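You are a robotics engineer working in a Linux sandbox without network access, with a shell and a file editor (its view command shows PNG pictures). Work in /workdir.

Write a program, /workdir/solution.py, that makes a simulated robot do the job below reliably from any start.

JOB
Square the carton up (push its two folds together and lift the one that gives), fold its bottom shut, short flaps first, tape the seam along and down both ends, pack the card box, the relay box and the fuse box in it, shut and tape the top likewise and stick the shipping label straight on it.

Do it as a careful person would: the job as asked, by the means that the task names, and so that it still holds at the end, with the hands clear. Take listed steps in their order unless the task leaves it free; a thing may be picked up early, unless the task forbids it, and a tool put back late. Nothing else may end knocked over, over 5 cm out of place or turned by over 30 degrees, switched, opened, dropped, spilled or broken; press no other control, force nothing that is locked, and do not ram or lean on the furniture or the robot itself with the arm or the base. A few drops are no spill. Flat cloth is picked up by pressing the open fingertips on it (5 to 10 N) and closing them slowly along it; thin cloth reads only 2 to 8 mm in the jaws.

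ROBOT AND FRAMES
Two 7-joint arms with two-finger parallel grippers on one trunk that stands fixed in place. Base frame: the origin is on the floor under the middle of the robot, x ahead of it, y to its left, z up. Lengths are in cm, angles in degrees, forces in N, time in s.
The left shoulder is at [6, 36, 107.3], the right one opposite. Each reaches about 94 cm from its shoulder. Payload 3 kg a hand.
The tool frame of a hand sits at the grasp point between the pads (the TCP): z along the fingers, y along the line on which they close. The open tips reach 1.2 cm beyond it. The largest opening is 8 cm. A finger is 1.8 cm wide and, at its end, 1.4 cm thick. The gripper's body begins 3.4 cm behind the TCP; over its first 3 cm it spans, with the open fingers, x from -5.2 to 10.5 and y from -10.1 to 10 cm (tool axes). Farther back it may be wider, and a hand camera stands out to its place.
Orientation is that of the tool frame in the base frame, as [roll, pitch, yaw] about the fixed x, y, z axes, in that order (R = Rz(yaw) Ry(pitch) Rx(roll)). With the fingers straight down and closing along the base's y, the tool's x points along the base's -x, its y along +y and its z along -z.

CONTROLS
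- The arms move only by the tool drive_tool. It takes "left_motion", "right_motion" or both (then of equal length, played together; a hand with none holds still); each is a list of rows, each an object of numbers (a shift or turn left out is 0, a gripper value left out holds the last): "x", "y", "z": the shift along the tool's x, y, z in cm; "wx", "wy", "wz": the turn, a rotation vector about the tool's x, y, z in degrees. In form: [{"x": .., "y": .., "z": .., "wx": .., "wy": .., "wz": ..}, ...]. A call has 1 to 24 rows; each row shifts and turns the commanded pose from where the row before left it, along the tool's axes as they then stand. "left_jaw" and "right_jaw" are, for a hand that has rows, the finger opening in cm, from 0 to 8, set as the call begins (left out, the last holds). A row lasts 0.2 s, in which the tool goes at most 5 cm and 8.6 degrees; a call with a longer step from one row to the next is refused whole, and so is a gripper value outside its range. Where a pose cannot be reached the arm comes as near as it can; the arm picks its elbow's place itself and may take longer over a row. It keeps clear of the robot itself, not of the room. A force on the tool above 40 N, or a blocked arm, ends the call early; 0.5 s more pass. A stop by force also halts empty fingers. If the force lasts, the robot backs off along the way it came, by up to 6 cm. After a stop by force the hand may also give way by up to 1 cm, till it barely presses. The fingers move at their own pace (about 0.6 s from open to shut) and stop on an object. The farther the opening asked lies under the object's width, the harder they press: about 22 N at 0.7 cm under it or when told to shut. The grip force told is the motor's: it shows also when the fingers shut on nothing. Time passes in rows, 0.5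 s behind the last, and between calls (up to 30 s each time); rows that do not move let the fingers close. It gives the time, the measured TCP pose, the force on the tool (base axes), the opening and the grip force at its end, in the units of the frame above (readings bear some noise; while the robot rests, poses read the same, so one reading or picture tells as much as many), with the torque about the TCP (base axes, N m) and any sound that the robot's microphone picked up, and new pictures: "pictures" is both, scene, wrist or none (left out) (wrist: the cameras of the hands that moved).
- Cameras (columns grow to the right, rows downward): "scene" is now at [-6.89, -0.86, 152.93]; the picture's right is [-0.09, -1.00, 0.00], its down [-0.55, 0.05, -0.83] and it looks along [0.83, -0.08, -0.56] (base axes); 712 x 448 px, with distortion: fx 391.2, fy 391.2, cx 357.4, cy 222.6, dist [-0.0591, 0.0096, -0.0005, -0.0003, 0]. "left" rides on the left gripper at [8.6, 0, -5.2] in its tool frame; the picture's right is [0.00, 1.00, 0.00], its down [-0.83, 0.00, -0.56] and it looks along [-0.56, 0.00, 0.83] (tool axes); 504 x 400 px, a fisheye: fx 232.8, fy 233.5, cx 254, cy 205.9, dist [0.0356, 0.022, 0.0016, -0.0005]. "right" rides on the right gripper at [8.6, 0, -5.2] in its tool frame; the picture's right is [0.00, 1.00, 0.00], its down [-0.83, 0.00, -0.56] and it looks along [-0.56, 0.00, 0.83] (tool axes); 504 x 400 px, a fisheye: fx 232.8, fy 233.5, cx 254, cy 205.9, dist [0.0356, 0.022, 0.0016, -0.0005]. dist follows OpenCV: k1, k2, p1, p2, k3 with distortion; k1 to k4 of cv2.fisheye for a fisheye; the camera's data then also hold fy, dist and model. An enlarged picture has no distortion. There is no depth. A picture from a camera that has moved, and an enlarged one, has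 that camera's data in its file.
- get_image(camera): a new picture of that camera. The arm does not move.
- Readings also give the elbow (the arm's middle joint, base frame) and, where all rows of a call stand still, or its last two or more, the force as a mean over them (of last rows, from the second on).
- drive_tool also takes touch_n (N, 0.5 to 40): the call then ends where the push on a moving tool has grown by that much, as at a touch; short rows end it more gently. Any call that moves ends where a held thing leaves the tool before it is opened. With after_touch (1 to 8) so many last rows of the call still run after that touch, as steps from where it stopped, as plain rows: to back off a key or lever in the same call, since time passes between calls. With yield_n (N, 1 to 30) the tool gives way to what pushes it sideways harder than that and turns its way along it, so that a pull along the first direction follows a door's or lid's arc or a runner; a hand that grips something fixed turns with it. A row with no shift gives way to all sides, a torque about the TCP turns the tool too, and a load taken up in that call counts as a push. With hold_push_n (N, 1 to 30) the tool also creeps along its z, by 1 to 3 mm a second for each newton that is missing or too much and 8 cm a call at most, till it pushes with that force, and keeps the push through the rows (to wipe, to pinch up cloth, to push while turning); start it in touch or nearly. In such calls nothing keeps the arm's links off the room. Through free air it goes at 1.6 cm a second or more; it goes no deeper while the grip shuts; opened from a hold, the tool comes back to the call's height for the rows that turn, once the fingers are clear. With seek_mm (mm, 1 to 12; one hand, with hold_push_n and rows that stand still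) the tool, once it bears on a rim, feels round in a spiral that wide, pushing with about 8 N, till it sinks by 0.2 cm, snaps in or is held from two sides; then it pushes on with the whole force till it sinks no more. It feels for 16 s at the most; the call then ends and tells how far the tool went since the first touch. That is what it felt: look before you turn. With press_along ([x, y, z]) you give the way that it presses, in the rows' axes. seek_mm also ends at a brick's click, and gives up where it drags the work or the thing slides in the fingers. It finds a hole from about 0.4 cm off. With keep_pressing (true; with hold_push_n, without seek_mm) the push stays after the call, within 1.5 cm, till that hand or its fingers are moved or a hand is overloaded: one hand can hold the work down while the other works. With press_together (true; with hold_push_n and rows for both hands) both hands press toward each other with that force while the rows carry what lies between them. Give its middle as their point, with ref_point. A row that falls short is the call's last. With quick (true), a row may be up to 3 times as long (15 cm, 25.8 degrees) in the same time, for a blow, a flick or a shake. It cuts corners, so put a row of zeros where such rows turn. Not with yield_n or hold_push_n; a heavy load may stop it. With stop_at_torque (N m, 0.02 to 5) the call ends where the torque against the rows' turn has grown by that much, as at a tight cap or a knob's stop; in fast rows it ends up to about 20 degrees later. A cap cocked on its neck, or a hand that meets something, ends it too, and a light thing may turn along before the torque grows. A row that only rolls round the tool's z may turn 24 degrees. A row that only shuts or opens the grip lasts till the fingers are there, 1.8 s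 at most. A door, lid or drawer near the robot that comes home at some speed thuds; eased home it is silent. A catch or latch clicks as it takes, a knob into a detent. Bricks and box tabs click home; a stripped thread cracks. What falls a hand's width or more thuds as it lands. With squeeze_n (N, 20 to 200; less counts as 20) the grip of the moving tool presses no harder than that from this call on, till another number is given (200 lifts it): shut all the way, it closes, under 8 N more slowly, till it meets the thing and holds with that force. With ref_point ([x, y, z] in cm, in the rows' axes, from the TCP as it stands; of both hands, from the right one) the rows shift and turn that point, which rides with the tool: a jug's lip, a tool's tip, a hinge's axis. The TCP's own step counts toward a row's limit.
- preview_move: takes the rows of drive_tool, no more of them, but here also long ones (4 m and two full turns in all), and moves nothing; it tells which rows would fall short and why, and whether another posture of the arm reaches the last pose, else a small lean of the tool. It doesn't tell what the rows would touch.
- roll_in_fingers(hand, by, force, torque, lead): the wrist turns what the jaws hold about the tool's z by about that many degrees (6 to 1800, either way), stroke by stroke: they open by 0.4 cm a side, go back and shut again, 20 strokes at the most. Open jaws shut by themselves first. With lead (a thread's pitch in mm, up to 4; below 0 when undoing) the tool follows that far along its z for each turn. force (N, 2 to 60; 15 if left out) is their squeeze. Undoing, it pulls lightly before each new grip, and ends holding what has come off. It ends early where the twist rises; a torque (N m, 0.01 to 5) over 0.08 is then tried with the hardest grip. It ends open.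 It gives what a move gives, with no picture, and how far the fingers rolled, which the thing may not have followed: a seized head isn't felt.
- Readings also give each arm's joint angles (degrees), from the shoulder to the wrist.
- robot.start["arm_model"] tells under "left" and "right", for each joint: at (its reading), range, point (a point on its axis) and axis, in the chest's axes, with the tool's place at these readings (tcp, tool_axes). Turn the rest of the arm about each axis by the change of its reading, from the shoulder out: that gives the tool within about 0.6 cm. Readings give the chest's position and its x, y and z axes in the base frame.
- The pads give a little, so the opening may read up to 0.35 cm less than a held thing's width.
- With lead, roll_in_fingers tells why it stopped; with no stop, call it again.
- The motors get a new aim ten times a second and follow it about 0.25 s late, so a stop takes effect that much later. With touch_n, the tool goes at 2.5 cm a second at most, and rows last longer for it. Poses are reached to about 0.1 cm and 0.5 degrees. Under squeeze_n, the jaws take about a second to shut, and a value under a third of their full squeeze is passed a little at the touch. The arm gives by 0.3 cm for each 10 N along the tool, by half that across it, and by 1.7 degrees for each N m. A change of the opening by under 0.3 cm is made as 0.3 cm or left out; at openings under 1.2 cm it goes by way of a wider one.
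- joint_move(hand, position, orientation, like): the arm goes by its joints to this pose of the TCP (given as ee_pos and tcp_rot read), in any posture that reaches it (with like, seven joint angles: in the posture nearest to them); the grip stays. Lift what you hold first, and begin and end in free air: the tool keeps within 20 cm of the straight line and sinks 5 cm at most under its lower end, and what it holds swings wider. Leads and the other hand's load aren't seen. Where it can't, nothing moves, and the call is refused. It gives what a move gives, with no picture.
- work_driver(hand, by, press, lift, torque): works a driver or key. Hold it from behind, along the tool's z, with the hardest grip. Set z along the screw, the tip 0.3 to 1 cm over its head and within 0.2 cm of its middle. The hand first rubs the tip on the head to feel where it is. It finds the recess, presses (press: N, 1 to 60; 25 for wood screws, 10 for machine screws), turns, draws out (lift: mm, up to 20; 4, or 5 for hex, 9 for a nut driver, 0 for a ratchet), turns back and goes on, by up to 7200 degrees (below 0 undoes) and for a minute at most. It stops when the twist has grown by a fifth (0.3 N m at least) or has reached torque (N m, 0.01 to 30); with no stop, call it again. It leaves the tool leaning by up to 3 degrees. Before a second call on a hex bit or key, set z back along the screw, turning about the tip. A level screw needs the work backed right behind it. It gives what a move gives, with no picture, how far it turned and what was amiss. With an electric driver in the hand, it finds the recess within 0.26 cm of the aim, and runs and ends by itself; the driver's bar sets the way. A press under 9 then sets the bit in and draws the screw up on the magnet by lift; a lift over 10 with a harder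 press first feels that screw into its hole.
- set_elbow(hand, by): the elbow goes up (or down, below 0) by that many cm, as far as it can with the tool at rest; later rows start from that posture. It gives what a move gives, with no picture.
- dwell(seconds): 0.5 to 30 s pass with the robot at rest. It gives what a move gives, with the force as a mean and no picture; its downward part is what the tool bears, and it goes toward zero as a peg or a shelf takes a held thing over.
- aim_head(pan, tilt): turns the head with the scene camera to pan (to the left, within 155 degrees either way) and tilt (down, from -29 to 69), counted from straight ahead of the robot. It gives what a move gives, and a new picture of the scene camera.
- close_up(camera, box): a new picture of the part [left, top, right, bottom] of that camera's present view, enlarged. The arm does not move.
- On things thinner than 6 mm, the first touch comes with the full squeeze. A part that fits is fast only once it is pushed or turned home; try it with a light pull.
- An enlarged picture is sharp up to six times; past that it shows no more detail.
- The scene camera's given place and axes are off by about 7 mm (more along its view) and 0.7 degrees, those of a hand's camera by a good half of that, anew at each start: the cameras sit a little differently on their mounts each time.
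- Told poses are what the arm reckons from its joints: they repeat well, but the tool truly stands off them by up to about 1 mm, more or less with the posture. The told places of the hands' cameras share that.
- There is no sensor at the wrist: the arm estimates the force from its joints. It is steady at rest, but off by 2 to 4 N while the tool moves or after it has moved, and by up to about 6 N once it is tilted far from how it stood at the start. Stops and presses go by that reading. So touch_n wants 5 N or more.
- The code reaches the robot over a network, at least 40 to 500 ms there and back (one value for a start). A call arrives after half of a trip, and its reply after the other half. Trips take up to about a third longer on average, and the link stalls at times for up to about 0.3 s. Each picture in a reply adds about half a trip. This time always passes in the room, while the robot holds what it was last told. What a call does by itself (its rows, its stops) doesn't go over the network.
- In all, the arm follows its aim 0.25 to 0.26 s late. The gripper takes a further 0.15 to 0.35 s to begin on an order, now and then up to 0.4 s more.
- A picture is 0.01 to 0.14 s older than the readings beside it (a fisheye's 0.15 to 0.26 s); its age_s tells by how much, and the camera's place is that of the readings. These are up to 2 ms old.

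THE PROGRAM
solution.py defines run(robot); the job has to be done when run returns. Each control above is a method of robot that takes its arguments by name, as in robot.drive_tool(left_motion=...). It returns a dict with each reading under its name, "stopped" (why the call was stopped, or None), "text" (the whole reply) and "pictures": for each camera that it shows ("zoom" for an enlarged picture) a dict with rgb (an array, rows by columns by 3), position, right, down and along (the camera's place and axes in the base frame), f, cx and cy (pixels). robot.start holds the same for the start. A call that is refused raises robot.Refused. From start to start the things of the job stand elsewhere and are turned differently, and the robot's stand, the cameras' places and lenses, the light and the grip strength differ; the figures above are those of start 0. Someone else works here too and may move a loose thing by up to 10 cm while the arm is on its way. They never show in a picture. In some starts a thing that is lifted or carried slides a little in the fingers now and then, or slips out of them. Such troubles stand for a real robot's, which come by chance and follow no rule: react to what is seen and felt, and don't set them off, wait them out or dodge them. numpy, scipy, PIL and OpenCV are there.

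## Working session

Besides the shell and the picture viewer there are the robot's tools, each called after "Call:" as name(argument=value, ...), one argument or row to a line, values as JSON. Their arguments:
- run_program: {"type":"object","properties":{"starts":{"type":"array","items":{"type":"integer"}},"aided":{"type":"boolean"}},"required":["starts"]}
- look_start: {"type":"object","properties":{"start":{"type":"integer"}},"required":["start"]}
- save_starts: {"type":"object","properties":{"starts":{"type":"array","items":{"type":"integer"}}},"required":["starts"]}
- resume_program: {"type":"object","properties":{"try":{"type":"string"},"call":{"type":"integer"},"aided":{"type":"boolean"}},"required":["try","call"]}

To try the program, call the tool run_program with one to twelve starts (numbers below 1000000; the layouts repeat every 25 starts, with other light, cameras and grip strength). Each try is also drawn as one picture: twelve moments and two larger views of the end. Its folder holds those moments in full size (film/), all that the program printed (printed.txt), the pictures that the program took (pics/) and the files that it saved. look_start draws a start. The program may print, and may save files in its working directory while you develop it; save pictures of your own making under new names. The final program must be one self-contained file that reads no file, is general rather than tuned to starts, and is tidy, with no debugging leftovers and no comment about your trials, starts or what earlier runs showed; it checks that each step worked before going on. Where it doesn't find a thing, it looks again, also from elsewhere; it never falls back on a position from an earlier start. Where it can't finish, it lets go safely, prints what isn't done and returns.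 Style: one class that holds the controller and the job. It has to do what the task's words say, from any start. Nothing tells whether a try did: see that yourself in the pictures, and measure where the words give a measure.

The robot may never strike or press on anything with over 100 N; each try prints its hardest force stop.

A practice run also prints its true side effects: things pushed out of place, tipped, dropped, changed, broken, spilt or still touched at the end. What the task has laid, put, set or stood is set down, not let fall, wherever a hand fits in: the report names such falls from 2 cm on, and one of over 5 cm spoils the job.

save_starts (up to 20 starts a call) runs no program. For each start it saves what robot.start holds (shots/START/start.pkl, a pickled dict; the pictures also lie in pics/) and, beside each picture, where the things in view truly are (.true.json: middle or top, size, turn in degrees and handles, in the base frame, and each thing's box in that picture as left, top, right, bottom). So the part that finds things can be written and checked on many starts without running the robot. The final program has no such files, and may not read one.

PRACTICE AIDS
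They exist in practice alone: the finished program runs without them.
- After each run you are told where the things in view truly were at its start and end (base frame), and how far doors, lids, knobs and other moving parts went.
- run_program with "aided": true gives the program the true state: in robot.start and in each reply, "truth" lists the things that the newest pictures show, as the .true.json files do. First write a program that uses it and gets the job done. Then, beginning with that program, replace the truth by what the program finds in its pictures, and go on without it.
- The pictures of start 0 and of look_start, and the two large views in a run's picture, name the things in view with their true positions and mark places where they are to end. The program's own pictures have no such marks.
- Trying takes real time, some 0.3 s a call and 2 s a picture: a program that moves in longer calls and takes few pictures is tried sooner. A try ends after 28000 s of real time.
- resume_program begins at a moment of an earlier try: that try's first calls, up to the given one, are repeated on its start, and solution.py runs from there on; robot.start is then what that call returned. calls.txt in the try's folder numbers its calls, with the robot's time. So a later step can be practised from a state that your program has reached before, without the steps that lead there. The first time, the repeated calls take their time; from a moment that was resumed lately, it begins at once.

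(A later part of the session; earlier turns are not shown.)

```bash
cd /workdir && cat src/h_tape.py src/i_pack.py src/j_label.py src/z_run.py; cat dev/hook.py dev/build.py dev/log.sh
```

```text
    # ------------------------------------------------------------ taping

    def grip_gun(self, grasp):
        gun = self.approach('gun', {RIGHT: (grasp[0] + (-4, 0, 11), grasp[1])}, 5)
        self.move({RIGHT: [raised(grasp, 4)]}, gun, step=2)
        if self.move({RIGHT: [grasp]}, gun, step=1, touch=10):
            self.grip(RIGHT, 0)
        if abs(self.opening(RIGHT) - 2.2) > 0.4:
            raise RuntimeError('the gun is not in the hand')

    def slide_gun(self, goal):
        self.grip_gun(on_handle(-10))
        self.move({RIGHT: [on_handle(-10)]}, goal, step=0.7)
        self.things['gun'] = goal
        self.grip(RIGHT, 5)
        self.lift(RIGHT, 11, step=2)

    def slide_gun_home(self):
        if np.hypot(*(self.things['gun'] - self.gun_home)[:2]) > 2:
            self.slide_gun(self.gun_home)
            self.find('gun')

    def tape(self):
        """Fetches the gun, tapes the seam and lays the gun back."""
        self.park(LEFT)
        for _ in range(3):
            handle = within(self.things['gun'], on_handle())
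            excess = 70 * (stretch(RIGHT, handle) - 0.99)
            if excess > 0.7:
                self.slide_gun(self.things['gun'] - excess * unit(from_shoulder(RIGHT, handle[0]) * (1, 1, 0)))
        self.grip_gun(on_handle())
        try:
            self.lay_tape()
        finally:
            if self.holds(RIGHT):
                self.lay_gun_back()
        self.expect(90, 90, 90, 90)

    def gun_ready(self):
        return within(moved(self.bench, 0, -18), taping(-3, self.rim + 11, 0))

    def lay_gun_back(self):
        """Draws the gun off the carton sideways, which parts the tape, and lays it where it was."""
        (place, axes), gun, bench = self.aim[RIGHT], self.things['gun'], rz(self.bench[2])
        if place[1] > self.bench[1] - 12:
            off = vec(math.copysign(2.5, place[0] - self.bench[0]), 0, 1)
            self.move({RIGHT: [(place + bench @ off, axes), (place + bench @ (off - (0, 17, 0)), axes)]}, step=1.5)
            self.move({RIGHT: [self.gun_ready()]}, step=3, turn=5)
        self.move({RIGHT: [raised(on_handle(), 14), raised(on_handle(), 3)]}, gun, step=3)
        self.move({RIGHT: [on_handle()]}, gun, step=0.7, touch=10)
        self.grip(RIGHT, 5)
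        self.lift(RIGHT, 11, step=2)

    def lay_tape(self):
        """Rolls the tape up the far wall, along the seam and down the near wall."""
        def roll(*stations, twist=0, step=0.8):
            self.heard = ''
            self.move({RIGHT: [taping(x, top + z, lean, twist, slid) for x, z, lean in stations]}, carton, step, 4)

        def astride(z):
            return tip_at(vec(-7.7, 0, top + z), rz(-35) @ ry(-32) @ DOWN, 0.9)

        def aside(z):
            return tip_at(vec(4, 5.8, top + z), leaning(LEFT, 35), 0.9)

        top, end, slid = self.rim + 0.2, HALF_L + BOARD + 1.2, 0.0
        self.reach(LEFT, within(self.things['carton'], astride(9)), 8)
        self.settle('carton', [self.look(LEFT)], self.things['carton'])
        carton = self.things['carton']
        self.move({LEFT: [astride(-0.4)]}, carton, step=1)
        self.move({RIGHT: [raised(self.aim[RIGHT], 14), self.gun_ready()]}, step=3)
        roll((4, 11, 0), (end + 0.8, 4, 0), step=3)
        roll((end + 0.8, -LEG, -1), (end, -LEG, -1), step=1.5)
        for twist in (4, 7, 10):
            roll((end, -LEG, -1), twist=twist)
            roll((end, -0.7, -1), twist=twist, step=0.5)
            if 'rip' in self.heard:
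                break
        else:
            raise RuntimeError('the tape does not take')
        roll((end + 0.2, -0.7, 0), (end + 0.2, 1, 0), (end - 1, 2, 0), (end - 2.7, 2, 0))
        slid = 0.9 - self.press({RIGHT: -UP}, lambda _, depth: taping(end - 2.7, top + 1.8 - depth, 0), carton, 9, 2)
        roll((end - 2.1, 0.9, 0), (2.5, 0.9, 0))
        self.move({LEFT: [astride(4), (vec(-7, 12, top + 8), rz(-55) @ ry(-32) @ DOWN), aside(5)]}, carton)
        self.move({LEFT: [aside(-0.5)]}, carton, step=1, jaws=6)
        roll((-4, 0.9, 0), (2 - end, 0.9, 10))
        roll(*[(1.5 - end, 1.6, lean) for lean in (15, 30, 45, 60, 75, 90)], (-end - 0.4, 1, 97), (-end - 0.4, -1, 97), step=2)
        x = -end - 0.4 + self.press({RIGHT: vec(1, 0, 0)}, lambda _, depth: taping(depth - end - 0.4, top - 1, 97, 0, slid),
                                    carton, 8, 2.5)
        roll((x, -LEG, 97), step=0.5)


    # ------------------------------------------------------------ packing

    def turn_over(self):
        """Takes the carton by its long walls and rolls it upright."""
        def held(hand, inward, x=2.5, z=TABLE + 12, roll=-180):
            return sideways(hand, vec(x, 0, z), roll, HALF_W + BOARD - inward, 8)

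        if self.rim == BOTTOM_RIM:
            carton = self.hands_beside(held, 7, 2.5)
            inward = self.hoist(held, carton)
            self.together(lambda hand: [held(hand, inward, z=TABLE + 21)], frame=carton, step=2)
            self.together(lambda hand: [held(hand, inward, -2.5, TABLE + 22, roll) for roll in range(-180, 1, 15)],
                          frame=self.bench, step=2, turn=6)
            self.set_down(lambda hand, depth: held(hand, depth, -2.5, TABLE + 7, 0), inward, self.bench)
            self.things['carton'], self.rim, self.angles = self.bench, TOP_RIM, vec(90, 0, 0, 0, 0)
        self.find('carton')

    def spread_flaps(self):
        """Bends the long top flaps outward, to make room for the hand."""
        def hooked(hand, y, z, tilt):
            return beside(hand, 0, y, TOP_RIM + z, tilt)

        carton = self.approach('carton', {hand: hooked(hand, 14, 17, 20) for hand in HANDS}, 4)
        for way in (((6.5, 11.7, 15), (6.5, 6.2, 15), (10, 6.2, 10), (13, 4.7, 10), (14.5, 1.7, 10), (14.5, 0, 10)),
                    ((14.5, 5, 10), (16, 14, 10))):
            self.together(lambda hand: [hooked(hand, *station) for station in way], frame=carton, step=2)
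        self.expect(-45, 0, -45, 0)

    def packing_grasp(self, name, pose):
        """The grasp and the opening with which the right hand can take a box at this pose to the carton, or None."""
        for flip in (0, 180):
            grasp = vec(0, 0, TABLE + BOXES[name][2] - 0.7), rz(flip) @ DOWN @ ry(16)
            opening = self.free_opening(RIGHT, name, pose, grasp, 0.5)
            if opening:
                return grasp, opening
        return None

    def pack(self, name, x, roll, floor):
        """Sets a box crosswise on the floor height. The hand fills the carton's length, so it rolls to reach x."""
        def inside(up):
            z = floor + (height - 0.7) * cos(roll) + width / 2 * sin(roll) + up
            return vec(x, 0, z), ry(roll) @ rz(90) @ DOWN @ ry(16)

        _, width, height = BOXES[name]
        for _ in range(4):
            self.shift([name], self.packing_grasp)
            self.park(LEFT)
            grasp, opening = self.packing_grasp(name, self.things[name])
            if self.take(RIGHT, name, grasp, opening):
                break
        else:
            raise RuntimeError(f'the {name} does not come into the hand')
        carton = self.things['carton']
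        self.move({RIGHT: [raised(self.aim[RIGHT], 24), within(carton, inside(24))]}, step=2.5, turn=6)
        if self.move({RIGHT: [inside(1.5)]}, carton, step=1.5, touch=8):
            self.move({RIGHT: [inside(0.2)]}, carton, step=0.5, touch=8)
        if self.aim[RIGHT][0][2] > inside(2.5)[0][2]:
            self.move({RIGHT: [inside(24)]}, carton, step=2)
            self.carry(RIGHT, name, grasp, self.things[name], (24,))
            self.find('carton')
            raise RuntimeError(f'the {name} catches on something')
        self.grip(RIGHT, width + 1)
        del self.things[name]
        self.move({RIGHT: [inside(5)]}, carton, step=1.5)

    def pack_boxes(self):
        """Packs the card box and pushes it to the near end, then stacks the other two in the middle."""
        def pushing(x, z):
            return vec(x, 0, TABLE + z), ry(6) @ rz(90) @ DOWN @ ry(16)

        if 'card box' in self.things:
            self.pack('card box', -2.8, 20, TABLE + 0.7)
            self.move({RIGHT: [pushing(0.2, 9), pushing(0.2, 3.3)]}, self.things['carton'], step=1.5, jaws=0)
            self.grip(RIGHT, 8)
            self.move({RIGHT: [pushing(-1.1, 3.3), pushing(-0.6, 3.3)]}, self.things['carton'], step=0.7)
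            self.lift(RIGHT, 24)
        for name, x, floor in (('relay box', -0.8, 0.4), ('fuse box', -1.1, 3.2)):
            if name in self.things:
                self.pack(name, x, 8, TABLE + floor)
                self.lift(RIGHT, 20)
        self.expect(-45, 0, -45, 0)

    # ------------------------------------------------------------ closing

    def fold_top_short_flaps(self):
        """Folds both short flaps in by opening the jaws, and on down as far as the boxes allow."""
        def fork(hand, up):
            return beside(hand, -SIDE[hand] * (HALF_L + 2.3), 0, TOP_RIM + up, 18)

        carton = self.approach('carton', {hand: fork(hand, 14) for hand in (RIGHT, LEFT)}, 0)
        self.together(lambda hand: [fork(hand, 6.2)], frame=carton, step=1.5)
        for jaws in (2, 3.5, 5, 6.5, 8):
            self.together(lambda hand: [fork(hand, 6.2)], frame=carton, jaws=jaws)
        self.together(lambda hand: [fork(hand, -2.1)], frame=carton, step=1)
        self.together(lambda hand: [fork(hand, 14)], frame=carton, step=1.5)
        self.expect(-45, 65, -45, 65)

    def fold_top_long_flaps(self):
        """The right hand holds the short flaps flat till the left long flap lies on them, then folds the other."""
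        def pushing(hand, angles):
            tilt, x = (np.interp(angles[0], (30, 90), (60, 50)), -5) if hand == LEFT else (50, 2)
            return [on_flap(hand, TOP_RIM, angle, tilt, x, np.interp(angle, (-20, 60), (7, 5))) for angle in angles]

        def at(hand, *stations):
            return [beside(hand, -5 if hand == LEFT else 0, y, TOP_RIM + z, tilt) for y, z, tilt in stations]

        carton = self.approach('carton', {RIGHT: at(RIGHT, (1.5, 14, 15))[0], LEFT: at(LEFT, (24, 14, 40))[0]}, 8)
        self.move({RIGHT: at(RIGHT, (1.5, -1, 15))}, carton, step=1)
        self.move({LEFT: at(LEFT, (18, 3.7, 60))}, carton, step=2, jaws=6)
        self.move({LEFT: pushing(LEFT, range(-55, 36, 15))}, carton, step=1)
        self.move({LEFT: pushing(LEFT, range(60, 76, 15))}, carton, step=1)
        self.move({RIGHT: at(RIGHT, (2.5, 5.7, 15), (6, 13.7, 20), (22, 13.7, 35), (18, 3.7, 50))}, carton, step=2)
        self.move({LEFT: pushing(LEFT, [96])}, carton, step=1)
        self.move({RIGHT: pushing(RIGHT, range(-54, 97, 15))}, carton, step=1)
        self.together(lambda hand: pushing(hand, range(81, 5, -15)), frame=carton, step=1.5)
        self.expect(45, 90, 45, 90)


    # ------------------------------------------------------------ labelling

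    def take_label(self, heading):
        """Pinches the corner that juts out of the feeder."""
        def pinch(z, pitch=32, back=0.0):
            return pinching(heading, TABLE + FEEDER[2] + 0.5 + z, pitch, back)

        label = self.approach('label', {LEFT: pinch(8, back=5)}, 2.5)
        self.move({LEFT: [pinch(0, back=4)]}, label, step=2)
        if not self.move({LEFT: [pinch(0)]}, label, step=1, touch=10):
            raise RuntimeError('something is in the way of the label')
        self.grip(LEFT, 0)
        self.move({LEFT: [pinch(3, 28, 0.3), pinch(12, 24, 2)]}, label, step=1)

    def label_error(self, spot, slope):
        """How far the label is off the spot (x, y, yaw), when it slopes down to the carton's top by so much."""
        def shapes(trial):
            axes = rz(trial[2]) @ ry(trial[3]) @ rx(trial[4])
            middle = vec(*trial[:2], TOP_RIM + 0.2 + 7.5 * sin(slope))
            return [(placed(sheet_parts(LABEL, vec(0, 0, 0), 0), middle, axes), 'white')]

        guess, hand = (*spot, slope, slope), hand_parts(self.pose(LEFT), 0)
        view = self.zoom(skeleton(grown(shapes(guess)[0][0], 3)))
        pose, share = refine([view], self.mounts, shapes, guess, (3, 3, 15, 4, 4), (2.5, 1, 0.4), grown(hand, 0.4))
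        if share < 0.5:
            raise RuntimeError('the label is not on the carton')
        return vec(*((pose[:3] - spot) @ rz(spot[2]))[:2], pose[2] - spot[2])

    def stick_label(self):
        """Lays the label straight on the left flap, tacks it with the right hand, lets go and presses it all over."""
        def pinch(z, back=0.0):
            return pinching(heading, top + z, 24, back)

        def dab(x, y, z, tilt=0):
            return tip_at(vec(x, y, top + z), leaning(RIGHT, tilt), 0.9 * (tilt > 0))

        self.find('label')
        top, heading = TOP_RIM + 0.2, max(-60, -72 - self.things['label'][2])
        self.take_label(heading)
        frame = spot = moved(self.things['carton'], 0, 4.2)
        self.move({LEFT: [pinch(10)]}, frame, step=2.5)
        for tries_left in (3, 2, 1, 0):
            self.move({LEFT: [pinch(6), pinch(2.5)]}, frame, step=1)
            error = self.label_error(spot, 10)
            if (abs(error) < (0.8, 0.3, 1.2)).all() or not tries_left:
                break
            self.lift(LEFT, 3.5, step=1)
            frame = moved(frame, *-error)
        self.reach(RIGHT, within(spot, dab(4.2, -2.5, 5, 25)), 0)
        self.press({RIGHT: -UP}, lambda _, depth: dab(4.2, -2.5, 0.8 - depth, 25), spot, 8, 2)
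        self.move({LEFT: [pinch(2.8)] * 3}, frame, jaws=1.3)
        self.move({LEFT: [pinch(2.8, 4)]}, frame, step=0.6)
        self.park(LEFT)
        self.lift(RIGHT, 3)
        for x, y in itertools.product((1.6, -1.6), (-2.7, 0, 2.7)):
            self.move({RIGHT: [raised(self.aim[RIGHT], 1.2), within(spot, dab(x, y, 1))]}, step=2, jaws=5)
            self.move({RIGHT: [dab(x, y, -1)]}, spot, step=0.25, touch=12)
        self.find('carton')
        if (abs(self.label_error(moved(self.things['carton'], 0, 4.2), 0)) > (3, 1, 5)).any():
            raise RuntimeError('the label is not straight')
    # ------------------------------------------------------------ the whole job

    def steps(self):
        return [('find the things', self.survey), ('square the carton up', self.square_up),
                ('stand it upside down', self.stand_up), ('fold the short bottom flaps', self.fold_short_flaps),
                ('turn the carton lengthwise', self.spin), ('fold the long bottom flaps', self.fold_long_flaps),
                ('tape the bottom', self.tape), ('turn the carton upright', self.turn_over),
                ('open its top', self.spread_flaps), ('pack the boxes', self.pack_boxes),
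                ('fold the short top flaps', self.fold_top_short_flaps),
                ('fold the long top flaps', self.fold_top_long_flaps), ('tape the top', self.tape),
                ('stick the label on', self.stick_label), ('put the gun in its place', self.slide_gun_home)]

    def perform(self, step):
        """Does a step, and starts it again with the hands clear if it goes wrong. Returns whether it is done."""
        for _ in range(3):
            try:
                step()
                return True
            except (RuntimeError, self.robot.Refused) as trouble:
                print(f'Trouble: {trouble}')
            try:
                self.let_go()
            except (RuntimeError, self.robot.Refused) as trouble:
                print(f'The hands are not clear: {trouble}')
        return False

    def work(self):
        steps = self.steps()
        while steps and self.perform(steps[0][1]):
            del steps[0]
        print('Not done: ' + ', '.join(what for what, _ in steps) if steps else 'The job is done.')


def run(robot):
    Packer(robot).work()


# ================= dev hook
AT = {}
import copy, pickle, base64, zlib, time, traceback, sys
np.set_printoptions(precision=2, suppress=True, linewidth=200)
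_refine, _search = refine, search
say = print; OUT = None
def print(*a, **k):
    global OUT
    OUT = OUT or open('dev.txt', 'w'); say(*a, file=OUT, flush=True)
    if EXP is not None or LOUD or str(a[0]).startswith(('FAILED', 'Not done', 'Trouble', 'The ', 'SLID')): say(*a)
LOUD = False; WATCH = True
def refine(views, *a, **k):
    r = _refine(views, *a, **k); f = sys._getframe(1)
    print('   fit', f.f_locals.get('name', f.f_code.co_name), '+'.join(v['camera'][0] for v in views), r[0][-4:] if len(r[0]) > 8 else r[0].round(1), '%.2f' % r[1], DEV.err(f.f_locals.get('name'), r[0]))
    mounts = a[0](r[0]) if callable(a[0]) else a[0]; hidden = a[5] if len(a) > 5 else ()
    for j, v in enumerate(views):
        im = np.ascontiguousarray(v['rgb'][..., ::-1])
        for parts, colour in a[1](r[0]):
            eye, axes = eye_of(v, mounts); number, place, axis = edge_points(parts, 0.5); pts = points_of(parts, number, place)
            nrm = unit(np.cross(parts[number, :, axis], pts - eye)); A, B = (pierced(parts, eye, pts + sd * 0.01 * nrm) for sd in (1, -1))
            for P, col in ((pts[A != B], (0, 0, 255)), (points_of(parts, *outline(v, mounts, parts, colour, 0.3, hidden)[:2]), (0, 255, 0))):
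                for u, w in zip(*pixels(v, mounts, P)): cv2.circle(im, (int(np.clip(u, -9, 9999)), int(np.clip(w, -9, 9999))), 1, col, -1)
        cv2.imwrite('fit%03d_%d.jpg' % (DEV.calls, j), im)
    return r
def search(*a, **k):
    r = _search(*a, **k); print('   search', r[0], '%.2f' % r[1]); return r
class Dev(Packer):
    calls = 0; T = {}
    held = {}
    def moment(self, hand): return vec(*self.reading[hand + '_moment'])
    def let_go(self):
        e = sys.exc_info()[2] or None
        self.call('get_image', camera='scene'); print('   at trouble', self.flaps()); super().let_go()
    def watch(self, r):
        for h in HANDS:
            if not self.holds(h): self.held.pop(h, None); continue
            p, R = self.pose(h)
            for t in r.get('truth') or []:
                if t['name'] in (*BOXES, 'red tape gun') and np.linalg.norm(vec(*t['centre']) - p) < (10 if 'gun' in t['name'] else 5.5):
                    rel = (vec(*t['centre']) - p) @ R; old = self.held.setdefault(h, rel)
                    if np.linalg.norm(rel - old) > 0.45: print('   slid #%d' % self.calls, t['name'], (rel - old).round(1), [f.name + str(f.lineno) for f in traceback.extract_stack()[-6:-3]]); self.held[h] = rel
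    def call(self, control, **a):
        if WATCH and control == 'drive_tool' and (any(self.holds(h) for h in HANDS) or a.get('squeeze_n') == 20) and sys._getframe(2).f_code.co_name != 'press': a['pictures'] = 'scene'
        try: r = super().call(control, **a)
        except self.robot.Refused as e:
            print('REFUSED', control, e); raise
        self.calls += 1; AT[self.calls] = copy.deepcopy({k: self.__dict__[k] for k in self.__dict__ if k not in ('robot', 'reading', 'head', 'heard')})
        if control == 'joint_move': AT[self.calls]['aim'][a['hand']] = self.pose(a['hand'])
        for t in r.get('truth') or []: self.T[t['name']] = t
        if control == 'drive_tool': self.watch(r)
        f = sys._getframe(1); chain = []
        while f:
            if f.f_locals.get('self') is self and f.f_code.co_name not in ('move', 'together', 'work', 'call', '<lambda>', '<genexpr>'): chain.append('%s:%d' % (f.f_code.co_name, f.f_lineno))
            f = f.f_back
        lines = [l[:230] for l in r['text'].split('\n') if any(k in l for k in ('out of reach', 'leant', 'heard', 'would meet', 'stopped in', 'left the'))]
        if control in ('drive_tool', 'joint_move'):
            hs = [h for h in HANDS if h + '_motion' in a or a.get('hand') == h]
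            LOG.write('%d %s %s %s\n' % (self.calls, control[0], '<'.join(chain[:3]), ' | '.join('%s %s F%s M%s w%.2f q%s' % (h[0], self.pose(h)[0].round(1), self.force(h).round(0), r[h + '_moment'], self.opening(h), np.round(r[h + '_joint angles']).astype(int)) for h in hs)) + ''.join('      > %s\n' % l for l in lines)); LOG.flush()
        if r['stopped'] or any('heard' not in l for l in lines): print('  #%d' % self.calls, '<'.join(chain[:2]), r['stopped'] and r['stopped'][:110] or lines)
        return r
    def err(self, name, p):
        t = self.T.get({'gun': 'red tape gun', 'label': 'shipping label'}.get(name, name))
        if not t or len(p) not in (3, 8): return ''
        p = p[:3]
        c, yaw = vec(*t['centre']), t['yaw'] + 90 * (name == 'label')
        if name == 'carton':
            if not self.rim: yaw += 90
            else:
                c = c + 8.67 * min((rz(yaw + 90)[:, 0], rz(yaw - 90)[:, 0]), key=lambda d: np.hypot(*(c + 8.67 * d - p)[:2]))
        return 'err %s' % vec(*(p - c)[:2], wrap(p[2] - yaw, 180)).round(1)
    def show(self, tag='', cam='scene'):
        self.T.clear(); self.call('get_image', camera=cam); t = self.T.get('carton', {})
        print(tag, ' | '.join('%s F%s' % (self.pose(h)[0].round(1), self.force(h).round(0)) for h in HANDS), self.flaps(), t.get('centre'), t.get('yaw'))
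    def flaps(self):
        return ' '.join('%s=%.0f' % (''.join(w[0] for w in n.split()[1:3]), t['now']) for n, t in sorted(self.T.items(), key=lambda i: i[0].split()[-2:]) if 'now' in t)
    def work(self):
        first = 0
        if STATE:
            state = pickle.loads(zlib.decompress(base64.b64decode(STATE))); first = state.pop('stage')
            if 'form' in state:
                f = state.pop('form'); state['rim'], state['angles'] = (None, vec(f[1], 0, 0, 0, 0)) if len(f) == 2 else (f[1], vec(90, *f[2]))
            self.__dict__.update(state)
        for i, (what, step) in list(enumerate(self.steps()))[first:LAST] if EXP is None else [(first, ('exp', lambda: EXP(self)))]:
            t0 = time.time()
            def traced(step=step):
                try: step()
                except RuntimeError as e:
                    print('   raised #%d' % self.calls, [(f.name, f.lineno) for f in traceback.extract_tb(e.__traceback__)][-5:]); raise
            try:
                if EXP is not None: step()
                elif not self.perform(traced): raise RuntimeError('given up')
            except Exception as e:
                print('FAILED', what, repr(e)[:200], [(f.name, f.lineno) for f in traceback.extract_tb(e.__traceback__)][-4:]); self.call('get_image', camera='scene'); print(self.flaps()); return
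            print('== %d %s: call %d t %.0f real %.0f' % (i, what, self.calls, self.reading.get('clock', 0), time.time() - t0), self.flaps())
            self.done = i + 1; state = {k: v for k, v in self.__dict__.items() if k not in ('robot', 'reading')}
            state.update(stage=i + 1, head={k: (v[..., :0] if k == 'rgb' else v) for k, v in self.head.items() if k != 'image'})
            pickle.dump(state, open('state%d.pkl' % (i + 1), 'wb'))
def run(robot):
    global DEV, LOG
    LOG = open('log.txt', 'w'); DEV = Dev(robot); DEV.work(); say('end at stage', DEV.__dict__.get('done'))
    pickle.dump((AT, {k: (v[..., :0] if k == 'rgb' else v) for k, v in DEV.head.items() if k != 'image'}), open('at.pkl', 'wb'))
EXP = None
_likeness = likeness
def likeness(rgb, colour):
    r = _likeness(rgb, colour); f = sys._getframe(1)
    if f.f_code.co_name == 'expect': print('   flap', f.f_locals['there'], r.size, '%.2f' % np.nanmean(r))
    return r
def _gun(self):
    self.T.clear(); self.call('get_image', camera='scene'); t = self.T.get('red tape gun')
    p, R = self.pose(RIGHT); G = R @ (ry(-19.7) @ DOWN).T
    if t: print('   gun centre off', (vec(*t['centre']) - p) @ G + HANDLE, 'handle', (vec(*t['handles'][0]) - p) @ G + HANDLE - (-9.35, -1.68, 0))
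Dev.gun = _gun
def lab(self, s):
    self.T.clear(); self.call('get_image', camera='scene'); t = self.T.get('shipping label', {})
    c = self.things['carton']; p = vec(*t.get('centre', (0, 0, 0))); loc = (p - (*c[:2], 0)) @ rz(c[2])
    print(s, loc.round(1), 'yaw', round(wrap(t.get('yaw', 0) + 90 - c[2], 180), 1), 'tilt', t.get('tilt'), t.get('foot_top_z'), self.force(LEFT).round(0), self.force(RIGHT).round(0), self.opening(LEFT), self.heard); self.heard = ''
    if t: self.zoom([p + (8, 8, 3), p - (8, 8, 3), p + (8, -8, 0), p + (-8, 8, 0)])
#!/usr/bin/env python3
# build.py final | dev [LAST] [RUN STAGE] | exp RUN CALL < snippet (defines EXP(self))
import sys,glob,pickle,zlib,base64,os
src=''.join(open(f).read() for f in sorted(glob.glob('/workdir/src/*.py'))); a=sys.argv
enc=lambda st:base64.b64encode(zlib.compress(pickle.dumps(st))).decode()
run=lambda n:sorted(glob.glob(f'/workdir/runs/{n}*'))[0]
if a[1]=='exp':
    d=run(a[2]); n=int(a[3])
    if os.path.exists(d+'/at.pkl'): at,head=pickle.load(open(d+'/at.pkl','rb')); st=dict(at[n],head=head,stage=0)
    else: st=pickle.load(open(d+'/state1.pkl','rb')); st['calls']=n; del st['aim']
    src+=open('/workdir/dev/hook.py').read()+f'LAST=99\nSTATE={enc(st)!r}\n'+sys.stdin.read(); print('resume',os.path.basename(d),'call',n)
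elif a[1]=='dev':
    last=int(a[2]) if len(a)>2 else 99; s=''
    if len(a)>3:
        d=run(a[3]); st=pickle.load(open(f'{d}/state{a[4]}.pkl','rb')); s=enc(st); print('resume',os.path.basename(d),'call',st['calls'])
    src+=open('/workdir/dev/hook.py').read()+f'LAST={last}\nSTATE={s!r}\n'
open('/workdir/solution.py','w').write(src); compile(src,'s','exec'); print(src.count('\n'),'lines')
#!/bin/bash
# log.sh RUN from to
d=$(ls -d /workdir/runs/$1* | head -1); awk -v a=$2 -v b=$3 '/^[0-9]/{n=$1} n>=a&&n<=b' $d/log.txt | sed -e 's/  */ /g; s/\[ /[/g; s/ \]/]/g; s/\. / /g; s/\.\]/]/g; s/<[a-z_]*:[0-9]*<[a-z_]*:[0-9]* / /' | cut -c1-${4:-200}
```

```bash
cd /workdir && ls runs | tail -15; dev/log.sh 083_start2 300 325 260; echo; dev/log.sh 083_start5 440 456 260; echo; dev/log.sh 083_start17 428 440 260
```

```text
080_start17
081_start4
082_start6
083_start10
083_start11
083_start12
083_start16
083_start17
083_start2
083_start3
083_start4
083_start5
083_start6
083_start7
083_start9
300 d press:650 r [81.6 -21.9 112.2] F[3 -1 1] M[0.3, 0.3, 0.34] w2.19 q[-10 39 11 72 66 76 74]
301 d roll:1150 r [73.3 -20.7 112.2] F[2 0 1] M[0.5, 0.14, 0.11] w2.19 q[-12 22 12 97 71 73 65]
 > heard: rip, rip
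302 d lay_tape:1176 l [72.4 -14.5 99.4] F[-1 2 -1] M[-0.3, -0.41, -0.51] w7.98 q[6 67 55 53 -19 60 -61]
303 d lay_tape:1177 l [72.4 -14.6 94.4] F[0 0 8] M[0.1, -0.06, -0.55] w5.97 q[6 69 53 55 -19 55 -63]
304 d roll:1150 r [56.2 -18.5 112.5] F[4 -0 -1] M[0.42, 0.02, 0.29] w2.19 q[-12 -8 13 134 82 70 47]
 > heard: rip, rip, rip, rip
305 d roll:1150 r [35.4 -15.7 95] F[2 -1 -7] M[0.36, -0.04, 0.3] w2.19 q[83 -41 -90 174 110 51 -105]
306 d roll:1150 r [35.3 -15.8 93.1] F[1 0 -7] M[0.41, 0.08, 0.11] w2.19 q[90 -40 -100 172 108 54 -108]
307 d press:650 r [35.3 -15.8 93.1] F[1 0 -8] M[0.49, 0.03, 0.11] w2.19 q[90 -40 -100 172 108 54 -108]
308 d press:650 r [35.7 -15.8 93] F[1 0 -8] M[0.27, 0.08, 0.15] w2.19 q[91 -40 -100 172 108 54 -108]
309 d press:650 r [35.9 -15.8 93] F[0 1 -8] M[0.28, 0.03, 0.06] w2.19 q[91 -40 -100 171 108 54 -107]
310 d press:650 r [36.1 -15.8 93] F[-3 1 -8] M[0.3, 0.16, 0.0] w2.19 q[91 -40 -100 171 108 54 -107]
 > heard: rip
311 d press:650 r [36.2 -15.9 93.1] F[-4 0 -8] M[0.29, 0.23, -0.04] w2.19 q[91 -40 -100 171 108 54 -107]
312 d press:650 r [36.2 -15.9 93] F[-5 0 -8] M[0.24, 0.16, 0.05] w2.19 q[91 -40 -100 171 108 54 -107]
313 d press:650 r [36.3 -15.9 93] F[-5 0 -8] M[0.25, 0.14, 0.02] w2.19 q[91 -40 -100 171 108 54 -107]
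314 d press:650 r [36.4 -15.9 93] F[-6 0 -8] M[0.27, 0.09, 0.02] w2.19 q[91 -40 -100 171 108 54 -107]
315 d press:650 r [36.5 -15.9 93] F[-6 0 -8] M[0.21, 0.07, -0.02] w2.19 q[92 -40 -100 170 108 54 -107]
316 d roll:1150 r [36.6 -16 88.8] F[-5 -2 -6] M[0.28, 0.07, 0.38] w2.19 q[104 -45 -117 166 104 55 -113]
 > heard: rip
317 d lay_gun_back:1139 r [32.4 -32.7 89.9] F[0 2 -8] M[0.46, 0.11, -0.12] w2.19 q[73 -24 -123 169 64 72 -90]
 > heard: snap
318 d lay_gun_back:1140 r [66 -38.1 122] F[1 0 -8] M[0.33, 0.05, 0.09] w2.19 q[36 27 -72 96 86 115 64]
319 d lay_gun_back:1141 r [70.3 -61.6 84.2] F[1 1 -2] M[-0.05, 0.15, -0.03] w0.00 q[29 63 -64 100 87 56 -78]
 > heard: thud
 > stopped in row 20 (right hand): the held thing left the tool; the commanded pose is now the measured one
321 d let_go:665 l [72.8 -11.8 98.4] F[0 1 2] M[-0.08, -0.08, -0.32] w5.97 q[1 64 55 60 -18 56 -63] | r [68.7 -61.8 88.9] F[1 -0 -4] M[0.07, -0.02, -0.13] w0.00 q[32 58 -68 105 82 58 -78]
322 d reach:624 l [71.2 -10.5 107.8] F[1 0 2] M[0.01, 0.22, -0.33] w5.97 q[-2 56 58 63 -14 62 -60]
323 j swing:610 l [41.9 52 110] F[-1 2 -0] M[-0.2, -0.3, -0.15] w5.97 q[-25 -28 1 143 1 66 -25]
324 d reach:624 r [68.6 -61.8 107.9] F[2 -1 -3] M[0.1, -0.05, -0.21] w0.00 q[39 48 -84 99 67 72 -68]
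325 j swing:610 r [42 -60 110] F[2 0 -2] M[0.02, 0.22, -0.2] w0.00 q[-34 -21 0 137 0 64 -34]

440 d roll:1150 r [36.5 -15.8 86.6] F[-1 0 -6] M[0.72, 0.1, 0.42] w2.20 q[-1 21 4 167 119 95 -104]
441 d roll:1150 r [36.5 -15.8 84.6] F[-1 1 -6] M[0.62, -0.09, 0.46] w2.20 q[-1 27 3 164 118 96 -107]
442 d press:650 r [36.5 -15.8 84.6] F[-1 1 -6] M[0.61, -0.1, 0.46] w2.20 q[-1 27 3 164 118 96 -107]
443 d press:650 r [36.6 -15.8 84.6] F[-6 0 -6] M[0.66, -0.13, 0.34] w2.20 q[-1 27 3 164 118 96 -107]
 > heard: rip
444 d press:650 r [36.6 -15.8 84.6] F[-8 1 -6] M[0.6, -0.03, 0.4] w2.20 q[-1 27 3 164 118 96 -107]
445 d press:650 r [36.7 -15.8 84.7] F[-8 1 -6] M[0.5, -0.04, 0.41] w2.20 q[-1 27 3 164 118 96 -107]
446 d roll:1150 r [36.7 -15.9 80.4] F[-11 2 -4] M[0.43, -0.15, 0.4] w2.20 q[-1 38 2 158 116 98 -112]
 > heard: rip
447 d lay_gun_back:1139 r [32.6 -32.5 81.5] F[-0 0 -7] M[0.8, 0.01, 0.42] w2.20 q[-14 38 -22 157 83 104 -111]
 > heard: snap
448 d lay_gun_back:1140 r [66 -38.1 113.5] F[-1 1 -6] M[0.81, -0.31, 0.23] w2.20 q[-2 16 -20 103 70 96 57]
449 d lay_gun_back:1141 r [69.4 -47.3 103.3] F[-0 1 -0] M[0.13, 0.12, 0.31] w0.00 q[-1 31 -24 84 43 91 10]
 > heard: thud
 > stopped in row 8 (right hand): the held thing left the tool; the commanded pose is now the measured one
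451 d let_go:665 l [73.6 -12 90] F[-1 1 -2] M[-0.25, -0.16, -0.05] w5.98 q[2 76 59 56 -27 54 -64] | r [69.8 -50.3 107.3] F[-1 0 -2] M[0.23, -0.09, 0.14] w0.00 q[-5 33 -24 76 42 98 11]
452 d reach:624 l [72 -10.9 99.9] F[-2 1 -0] M[-0.31, -0.19, -0.06] w5.98 q[-4 65 62 64 -24 57 -60]
453 j swing:610 l [42 52 110] F[-1 -0 1] M[0.2, -0.01, -0.19] w5.98 q[-26 -28 2 143 1 66 -25]
454 j swing:610 r [42 -60 110] F[1 0 0] M[-0.09, 0.01, -0.01] w0.00 q[-34 -21 0 137 0 65 -34]
455 j swing:610 r [69.2 -58.7 100] F[-0 0 0] M[0.1, -0.14, 0.13] w0.00 q[-14 18 -7 110 19 36 -42]
456 d reach:630 r [69.2 -58.8 88.2] F[-0 1 1] M[-0.04, -0.08, 0.07] w5.04 q[-17 30 -3 112 25 24 -49]

428 d press:650 r [35.8 -16.9 84.5] F[-7 -2 -8] M[-0.17, 0.12, 0.03] w2.18 q[-23 29 18 164 109 88 -110]
 > heard: rip
429 d press:650 r [35.9 -16.9 84.5] F[-7 -0 -7] M[-0.23, 0.21, 0.03] w2.18 q[-23 29 18 164 109 88 -110]
430 d press:650 r [35.9 -16.9 84.5] F[-10 -0 -7] M[-0.19, 0.16, 0.0] w2.18 q[-23 29 18 164 109 88 -110]
431 d roll:1150 r [35.9 -16.9 80.2] F[-9 0 -6] M[0.0, 0.2, 0.2] w2.18 q[-22 40 14 158 106 88 -115]
 > heard: rip, snap, rip
432 d lay_gun_back:1139 r [32.1 -33.6 81.3] F[1 0 -7] M[-0.05, 0.27, 0.08] w2.18 q[-34 35 -7 156 75 93 -109]
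 > heard: snap
433 d lay_gun_back:1140 r [66 -38 113.4] F[-1 -0 -6] M[0.04, 0.25, -0.12] w2.18 q[-20 16 -1 103 66 93 58]
434 d lay_gun_back:1141 r [76.3 -58.5 98.4] F[1 -0 1] M[-0.13, 0.32, 0.01] w0.00 q[-21 49 -4 57 24 85 -14]
 > heard: thud
 > stopped in row 12 (right hand): the held thing left the tool; the commanded pose is now the measured one
436 d let_go:665 l [72.3 -11.8 90] F[-1 1 -0] M[-0.21, -0.22, -0.1] w5.99 q[-2 72 58 65 -26 48 -60] | r [76.4 -60.4 103] F[1 -0 -2] M[-0.03, 0.05, 0.0] w0.00 q[-23 53 -4 44 23 95 -12]
437 d reach:624 l [72.3 -11.7 100] F[-1 3 -0] M[-0.51, 0.01, -0.11] w5.99 q[-2 64 60 63 -23 56 -58]
438 j swing:610 l [42 52 110] F[-2 0 0] M[-0.18, -0.34, -0.17] w5.99 q[-25 -28 1 143 1 66 -25]
439 j swing:610 r [42 -60 110] F[2 -0 1] M[0.16, 0.18, 0.03] w0.00 q[-34 -21 0 137 0 65 -34]
440 j swing:610 r [77.5 -69.7 100] F[-2 -0 1] M[-0.01, 0.0, -0.05] w0.00 q[-35 42 10 71 9 54 -51]
```

```bash
cd /workdir && for s in 2 5 17; do echo == $s; grep -v "^   fit\|^   flap\|^   search" runs/083_start$s/dev.txt | cut -c1-200 | head -60; done
```

```text
== 2
== 0 find the things: call 34 t 46 real 39 bw=178 bb=0 rb=-0 fb=0 lb=0 lw=2 bt=0 ft=0 lt=0
  #42 carry:904<shift:921 stopped in row 2 (left hand): the force on the tool changed by as much as was asked; the commanded pose now li
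   raised #143 [('traced', 1485), ('square_up', 989), ('prepare_flat', 973)]
Trouble: the flat carton does not come to its place
   at trouble bw=178 bb=0 rb=-0 fb=-0 lb=0 lw=2 rw=2 bt=0 ft=-0 lt=0 rt=-0
  #198 square_up:999<traced:1485 stopped in row 10 (right hand): the force on the tool changed by as much as was asked; the commanded pose now 
== 1 square the carton up: call 206 t 292 real 200 bw=106 bb=0 rb=-0 fb=0 lb=0 lw=74 rw=74 bt=0 ft=0 lt=0 rt=-0
== 2 stand it upside down: call 232 t 336 real 42 bw=90 bb=0 rb=-0 fb=0 lb=0 lw=90 rw=90 bt=0 ft=0 lt=0 rt=-0
== 3 fold the short bottom flaps: call 249 t 365 real 23 bw=91 bb=0 rb=88 fb=0 lb=87 lw=89 rw=89 bt=0 ft=1 lt=0 rt=-0
== 4 turn the carton lengthwise: call 261 t 387 real 22 bw=92 bb=0 rb=88 fb=0 lb=87 lw=88 rw=88 bt=-0 ft=1 lt=0 rt=-0
== 5 fold the long bottom flaps: call 278 t 413 real 21 bw=92 bb=46 rb=89 fb=45 lb=89 lw=88 rw=88 bt=-0 ft=2 lt=0 rt=-0
  #319 lay_gun_back:1141<tape:1128 stopped in row 20 (right hand): the held thing left the tool; the commanded pose is now the measured one
   raised #319 [('traced', 1485), ('tape', 1128), ('lay_gun_back', 1141), ('move', 585)]
Trouble: stopped in row 20 (right hand): the held thing left the tool; the commanded pose is now the measured one
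   at trouble bw=92 bb=90 rb=90 fb=90 lb=90 lw=88 rw=88 bt=-0 ft=2 lt=0 rt=-0
== 6 tape the bottom: call 376 t 604 real 299 bw=92 bb=90 rb=90 fb=90 lb=90 lw=88 rw=88 bt=2 ft=2 lt=0 rt=-0
== 7 turn the carton upright: call 403 t 653 real 63 bw=92 bb=90 rb=90 fb=90 lb=90 lw=88 rw=88 bt=1 ft=1 lt=0 rt=-0
== 8 open its top: call 419 t 676 real 20 bw=92 bb=90 rb=90 fb=90 lb=90 lw=88 rw=88 bt=-46 ft=-45 lt=-0 rt=0
  #448 pack_boxes:1259<traced:1485 ['the right forearm leant on something, up to 17 N']
  #449 lift:594<pack_boxes:1260 ['the right forearm leant on something, up to 13 N']
   slid #458 relay box [-1.4 -0.1  1.5] ['pack1230', 'shift921', 'carry903']
  #459 carry:904<shift:921 stopped in row 2 (left hand): the force on the tool changed by as much as was asked; the commanded pose now li
== 9 pack the boxes: call 522 t 903 real 234 bw=92 bb=90 rb=90 fb=90 lb=90 lw=88 rw=88 bt=-45 ft=-45 lt=-1 rt=0
== 10 fold the short top flaps: call 544 t 937 real 27 bw=92 bb=90 rb=90 fb=90 lb=90 lw=88 rw=88 bt=-45 ft=-45 lt=65 rt=65
== 11 fold the long top flaps: call 566 t 982 real 43 bw=92 bb=90 rb=90 fb=90 lb=90 lw=88 rw=88 bt=44 ft=51 lt=89 rt=89
== 12 tape the top: call 611 t 1074 real 166 bw=92 bb=90 rb=90 fb=90 lb=90 lw=88 rw=88 bt=90 ft=90 lt=90 rt=90
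  #638 stick_label:1359<traced:1485 stopped in row 8 (right hand): the force on the tool changed by as much as was asked; the commanded pose now l
  #640 stick_label:1359<traced:1485 stopped in row 8 (right hand): the force on the tool changed by as much as was asked; the commanded pose now l
  #642 stick_label:1359<traced:1485 stopped in row 7 (right hand): the force on the tool changed by as much as was asked; the commanded pose now l
  #644 stick_label:1359<traced:1485 stopped in row 8 (right hand): the force on the tool changed by as much as was asked; the commanded pose now l
  #646 stick_label:1359<traced:1485 stopped in row 8 (right hand): the force on the tool changed by as much as was asked; the commanded pose now l
  #648 stick_label:1359<traced:1485 stopped in row 8 (right hand): the force on the tool changed by as much as was asked; the commanded pose now l
== 13 stick the label on: call 652 t 1141 real 90 bw=92 bb=90 rb=90 fb=90 lb=90 lw=88 rw=88 bt=90 ft=90 lt=90 rt=90
== 14 put the gun in its place: call 652 t 1141 real 0 bw=92 bb=90 rb=90 fb=90 lb=90 lw=88 rw=88 bt=90 ft=90 lt=90 rt=90
== 5
== 0 find the things: call 29 t 42 real 36 bw=178 bb=0 rb=-0 fb=0 lb=0 lw=2 bt=0 ft=0 lt=0
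  #37 carry:904<shift:921 stopped in row 2 (left hand): the force on the tool changed by as much as was asked; the commanded pose now li
  #93 square_up:999<traced:1485 stopped in row 10 (right hand): the force on the tool changed by as much as was asked; the commanded pose now 
== 1 square the carton up: call 101 t 177 real 117 bw=104 bb=0 rb=-0 fb=0 lb=0 lw=76 rw=76 bt=0 ft=0 lt=0 rt=-0
== 2 stand it upside down: call 127 t 225 real 46 bw=90 bb=0 rb=-0 fb=0 lb=0 lw=90 rw=90 bt=0 ft=0 lt=0 rt=-0
== 3 fold the short bottom flaps: call 144 t 258 real 23 bw=91 bb=0 rb=86 fb=0 lb=90 lw=89 rw=89 bt=1 ft=0 lt=0 rt=-0
== 4 turn the carton lengthwise: call 156 t 281 real 21 bw=92 bb=-0 rb=86 fb=0 lb=90 lw=88 rw=88 bt=-0 ft=0 lt=0 rt=-0
== 5 fold the long bottom flaps: call 173 t 310 real 22 bw=92 bb=47 rb=88 fb=46 lb=90 lw=88 rw=88 bt=0 ft=1 lt=0 rt=-0
== 6 tape the bottom: call 222 t 419 real 158 bw=92 bb=90 rb=90 fb=90 lb=90 lw=88 rw=88 bt=2 ft=1 lt=0 rt=-0
== 7 turn the carton upright: call 249 t 472 real 52 bw=92 bb=90 rb=90 fb=90 lb=90 lw=88 rw=88 bt=0 ft=1 lt=0 rt=-0
== 8 open its top: call 265 t 498 real 19 bw=92 bb=90 rb=90 fb=90 lb=90 lw=88 rw=88 bt=-46 ft=-45 lt=-0 rt=0
   slid #361 relay box [-0.9 -0.6  3.3] ['traced1485', 'pack_boxes1263', 'pack1240']
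   slid #361 fuse box [ 0.9  0.6 -3.3] ['traced1485', 'pack_boxes1263', 'pack1240']
== 9 pack the boxes: call 367 t 744 real 275 bw=92 bb=90 rb=90 fb=90 lb=90 lw=88 rw=88 bt=-46 ft=-45 lt=-0 rt=0
== 10 fold the short top flaps: call 389 t 781 real 41 bw=92 bb=90 rb=90 fb=90 lb=90 lw=88 rw=88 bt=-45 ft=-45 lt=66 rt=64
== 11 fold the long top flaps: call 411 t 827 real 55 bw=92 bb=90 rb=90 fb=90 lb=90 lw=88 rw=88 bt=44 ft=51 lt=89 rt=88
  #449 lay_gun_back:1141<tape:1128 stopped in row 8 (right hand): the held thing left the tool; the commanded pose is now the measured one
   raised #449 [('traced', 1485), ('tape', 1128), ('lay_gun_back', 1141), ('move', 585)]
Trouble: stopped in row 8 (right hand): the held thing left the tool; the commanded pose is now the measured one
   at trouble bw=92 bb=90 rb=90 fb=90 lb=90 lw=88 rw=88 bt=90 ft=90 lt=90 rt=90
   raised #482 [('tape', 1123), ('grip_gun', 1096), ('approach', 760), ('stayed', 747), ('find', 740)]
Trouble: the gun is not to be seen
   at trouble bw=92 bb=90 rb=90 fb=90 lb=90 lw=88 rw=88 bt=90 ft=90 lt=90 rt=90
   raised #514 [('tape', 1123), ('grip_gun', 1096), ('approach', 760), ('stayed', 747), ('find', 740)]
Trouble: the gun is not to be seen
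   at trouble bw=92 bb=90 rb=90 fb=90 lb=90 lw=88 rw=88 bt=90 ft=90 lt=90 rt=90
FAILED tape the top RuntimeError('given up') [('work', 1490)]
bw=92 bb=90 rb=90 fb=90 lb=90 lw=88 rw=88 bt=90 ft=90 lt=90 rt=90
== 17
== 0 find the things: call 30 t 38 real 32 bw=178 bb=0 fb=0 lb=0 rb=-0 lw=2 bt=0 ft=0 lt=0
  #94 square_up:999<traced:1485 stopped in row 10 (right hand): the force on the tool changed by as much as was asked; the commanded pose now 
== 1 square the carton up: call 102 t 165 real 108 bw=90 bb=0 fb=0 lb=0 rb=-0 lw=90 rw=90 bt=0 ft=0 lt=0 rt=-0
== 2 stand it upside down: call 127 t 209 real 41 bw=90 bb=0 fb=0 lb=0 rb=-0 lw=90 rw=90 bt=0 ft=0 lt=0 rt=-0
== 3 fold the short bottom flaps: call 144 t 238 real 21 bw=90 bb=0 fb=0 lb=86 rb=89 lw=90 rw=90 bt=0 ft=1 lt=0 rt=-0
== 4 turn the carton lengthwise: call 156 t 260 real 19 bw=88 bb=0 fb=0 lb=86 rb=89 lw=92 rw=92 bt=-0 ft=1 lt=0 rt=-0
== 5 fold the long bottom flaps: call 173 t 286 real 19 bw=89 bb=46 fb=45 lb=88 rb=89 lw=91 rw=91 bt=-0 ft=1 lt=0 rt=-0
  #227 lay_gun_back:1142<tape:1128 stopped in row 5 (right hand): the force on the tool changed by as much as was asked; the commanded pose now l
== 6 tape the bottom: call 235 t 400 real 167 bw=90 bb=90 fb=90 lb=90 rb=90 lw=90 rw=90 bt=2 ft=1 lt=0 rt=-0
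== 7 turn the carton upright: call 261 t 448 real 47 bw=90 bb=90 fb=90 lb=90 rb=90 lw=90 rw=90 bt=1 ft=1 lt=0 rt=-0
== 8 open its top: call 277 t 473 real 17 bw=90 bb=90 fb=90 lb=90 rb=90 lw=90 rw=90 bt=-45 ft=-44 lt=-0 rt=0
   slid #345 relay box [-0.9 -0.6  3.2] ['traced1485', 'pack_boxes1263', 'pack1240']
   slid #345 fuse box [ 0.9  0.6 -3.2] ['traced1485', 'pack_boxes1263', 'pack1240']
== 9 pack the boxes: call 351 t 639 real 191 bw=90 bb=90 fb=90 lb=90 rb=90 lw=90 rw=90 bt=-45 ft=-44 lt=-0 rt=0
== 10 fold the short top flaps: call 373 t 670 real 34 bw=90 bb=90 fb=90 lb=90 rb=90 lw=90 rw=90 bt=-45 ft=-44 lt=66 rt=64
== 11 fold the long top flaps: call 395 t 714 real 51 bw=90 bb=90 fb=90 lb=90 rb=90 lw=90 rw=90 bt=44 ft=51 lt=87 rt=88
  #434 lay_gun_back:1141<tape:1128 stopped in row 12 (right hand): the held thing left the tool; the commanded pose is now the measured one
   raised #434 [('traced', 1485), ('tape', 1128), ('lay_gun_back', 1141), ('move', 585)]
Trouble: stopped in row 12 (right hand): the held thing left the tool; the commanded pose is now the measured one
   at trouble bw=90 bb=90 fb=90 lb=90 rb=90 lw=90 rw=90 bt=90 ft=90 lt=90 rt=90
== 12 tape the top: call 494 t 907 real 336 bw=90 bb=90 fb=90 lb=90 rb=90 lw=90 rw=90 bt=90 ft=90 lt=90 rt=90
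  #520 stick_label:1359<traced:1485 stopped in row 8 (right hand): the force on the tool changed by as much as was asked; the commanded pose now l
  #522 stick_label:1359<traced:1485 stopped in row 8 (right hand): the force on the tool changed by as much as was asked; the commanded pose now l
  #524 stick_label:1359<traced:1485 stopped in row 8 (right hand): the force on the tool changed by as much as was asked; the commanded pose now l
  #526 stick_label:1359<traced:1485 stopped in row 8 (right hand): the force on the tool changed by as much as was asked; the commanded pose now l
  #528 stick_label:1359<traced:1485 stopped in row 8 (right hand): the force on the tool changed by as much as was asked; the commanded pose now l
  #530 stick_label:1359<traced:1485 stopped in row 8 (right hand): the force on the tool changed by as much as was asked; the commanded pose now l
== 13 stick the label on: call 534 t 973 real 82 bw=90 bb=90 fb=90 lb=90 rb=90 lw=90 rw=90 bt=90 ft=90 lt=90 rt=90
== 14 put the gun in its place: call 549 t 1005 real 32 bw=90 bb=90 fb=90 lb=90 rb=90 lw=90 rw=90 bt=90 ft=90 lt=90 rt=90
```

```bash
cd /workdir && ls runs/083_start5 | grep -v fit; ls runs/083_start5/pics | wc -l; grep -n "" runs/083_start5/calls.txt | sed -n 445,452p | cut -c1-300; cat dev/last.py; cat dev/sheet.py; cat runs/083_start5/printed.txt | tail
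```

```text
at.pkl
calls.txt
dev.txt
film
film.png
log.txt
pics
printed.txt
solution.py
state1.pkl
state10.pkl
state11.pkl
state12.pkl
state2.pkl
state3.pkl
state4.pkl
state5.pkl
state6.pkl
state7.pkl
state8.pkl
state9.pkl
348
445:445 896.8 s drive_tool
446:446 899.3 s drive_tool
447:447 903.0 s drive_tool
448:448 907.9 s drive_tool
449:449 910.8 s drive_tool
450:450 911.1 s get_image
451:451 914.0 s drive_tool
452:452 915.5 s drive_tool
# last.py RUN pattern:n[:width] ... -> pics/s.png, the last n pictures of each pattern side by side
from PIL import Image; import glob,sys
ims=[]
for a in sys.argv[2:]:
    p,n,*w=a.split(':'); fs=sorted(glob.glob(f'/workdir/runs/{sys.argv[1]}*/pics/*{p}.png'))
    for f in (fs[-int(n):] if n[0]!='@' else [fs[-int(n[1:])]]):
        i=Image.open(f); k=int(w[0]) if w else 500; ims.append(i.resize((k,int(k*i.height/i.width)),Image.LANCZOS))
x=y=h=0; P=[]
for i in ims:
    if x+i.width>1520: x,y,h=0,y+h,0
    P.append((i,x,y)); x+=i.width; h=max(h,i.height)
W=Image.new('RGB',(max(x+i.width for i,x,_ in P),y+h))
for i,x,y in P: W.paste(i,(x,y))
W.save('/workdir/pics/s.png')
import sys,cv2,glob,numpy as np,os
# sheet.py RUN cols width name...   (names: prefixes in pics/ or film/)
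run=sys.argv[1]; 
if run=='last': run=max(glob.glob('/workdir/runs/*'),key=os.path.getmtime)
else: run=glob.glob(f'/workdir/runs/{run}*')[0]
cols=int(sys.argv[2]); w=int(sys.argv[3]); fs=[]
for n in sys.argv[4:]:
    if n.startswith('fit'): fs+=sorted(glob.glob(f'{run}/{n}*.jpg'))
    elif n.startswith('f'): fs+=sorted(glob.glob(f'{run}/film/{n[1:]}*.png'))
    else: fs+=[f for f in sorted(glob.glob(f'{run}/pics/{n}*.png')) if not os.path.basename(f).startswith('000') or n.startswith('000')]
ims=[]
for f in fs:
    m=cv2.imread(f); s=w/m.shape[1]; m=cv2.resize(m,None,fx=s,fy=s,interpolation=cv2.INTER_AREA if s<1 else cv2.INTER_CUBIC)
    cv2.putText(m,os.path.basename(f)[:-4],(3,14),0,0.5,(0,255,255),1); ims.append(m)
rows=[]
for i in range(0,len(ims),cols):
    h=max(m.shape[0] for m in ims[i:i+cols]); r=np.zeros((h,w*cols,3),np.uint8)
    for j,m in enumerate(ims[i:i+cols]): r[:m.shape[0],j*w:j*w+m.shape[1]]=m[:,:w]
    rows.append(r)
cv2.imwrite('/workdir/pics/s.png',np.vstack(rows)); print(run,len(ims))
Trouble: stopped in row 8 (right hand): the held thing left the tool; the commanded pose is now the measured one
Trouble: the gun is not to be seen
Trouble: the gun is not to be seen
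FAILED tape the top RuntimeError('given up') [('work', 1490)]
end at stage 12
```

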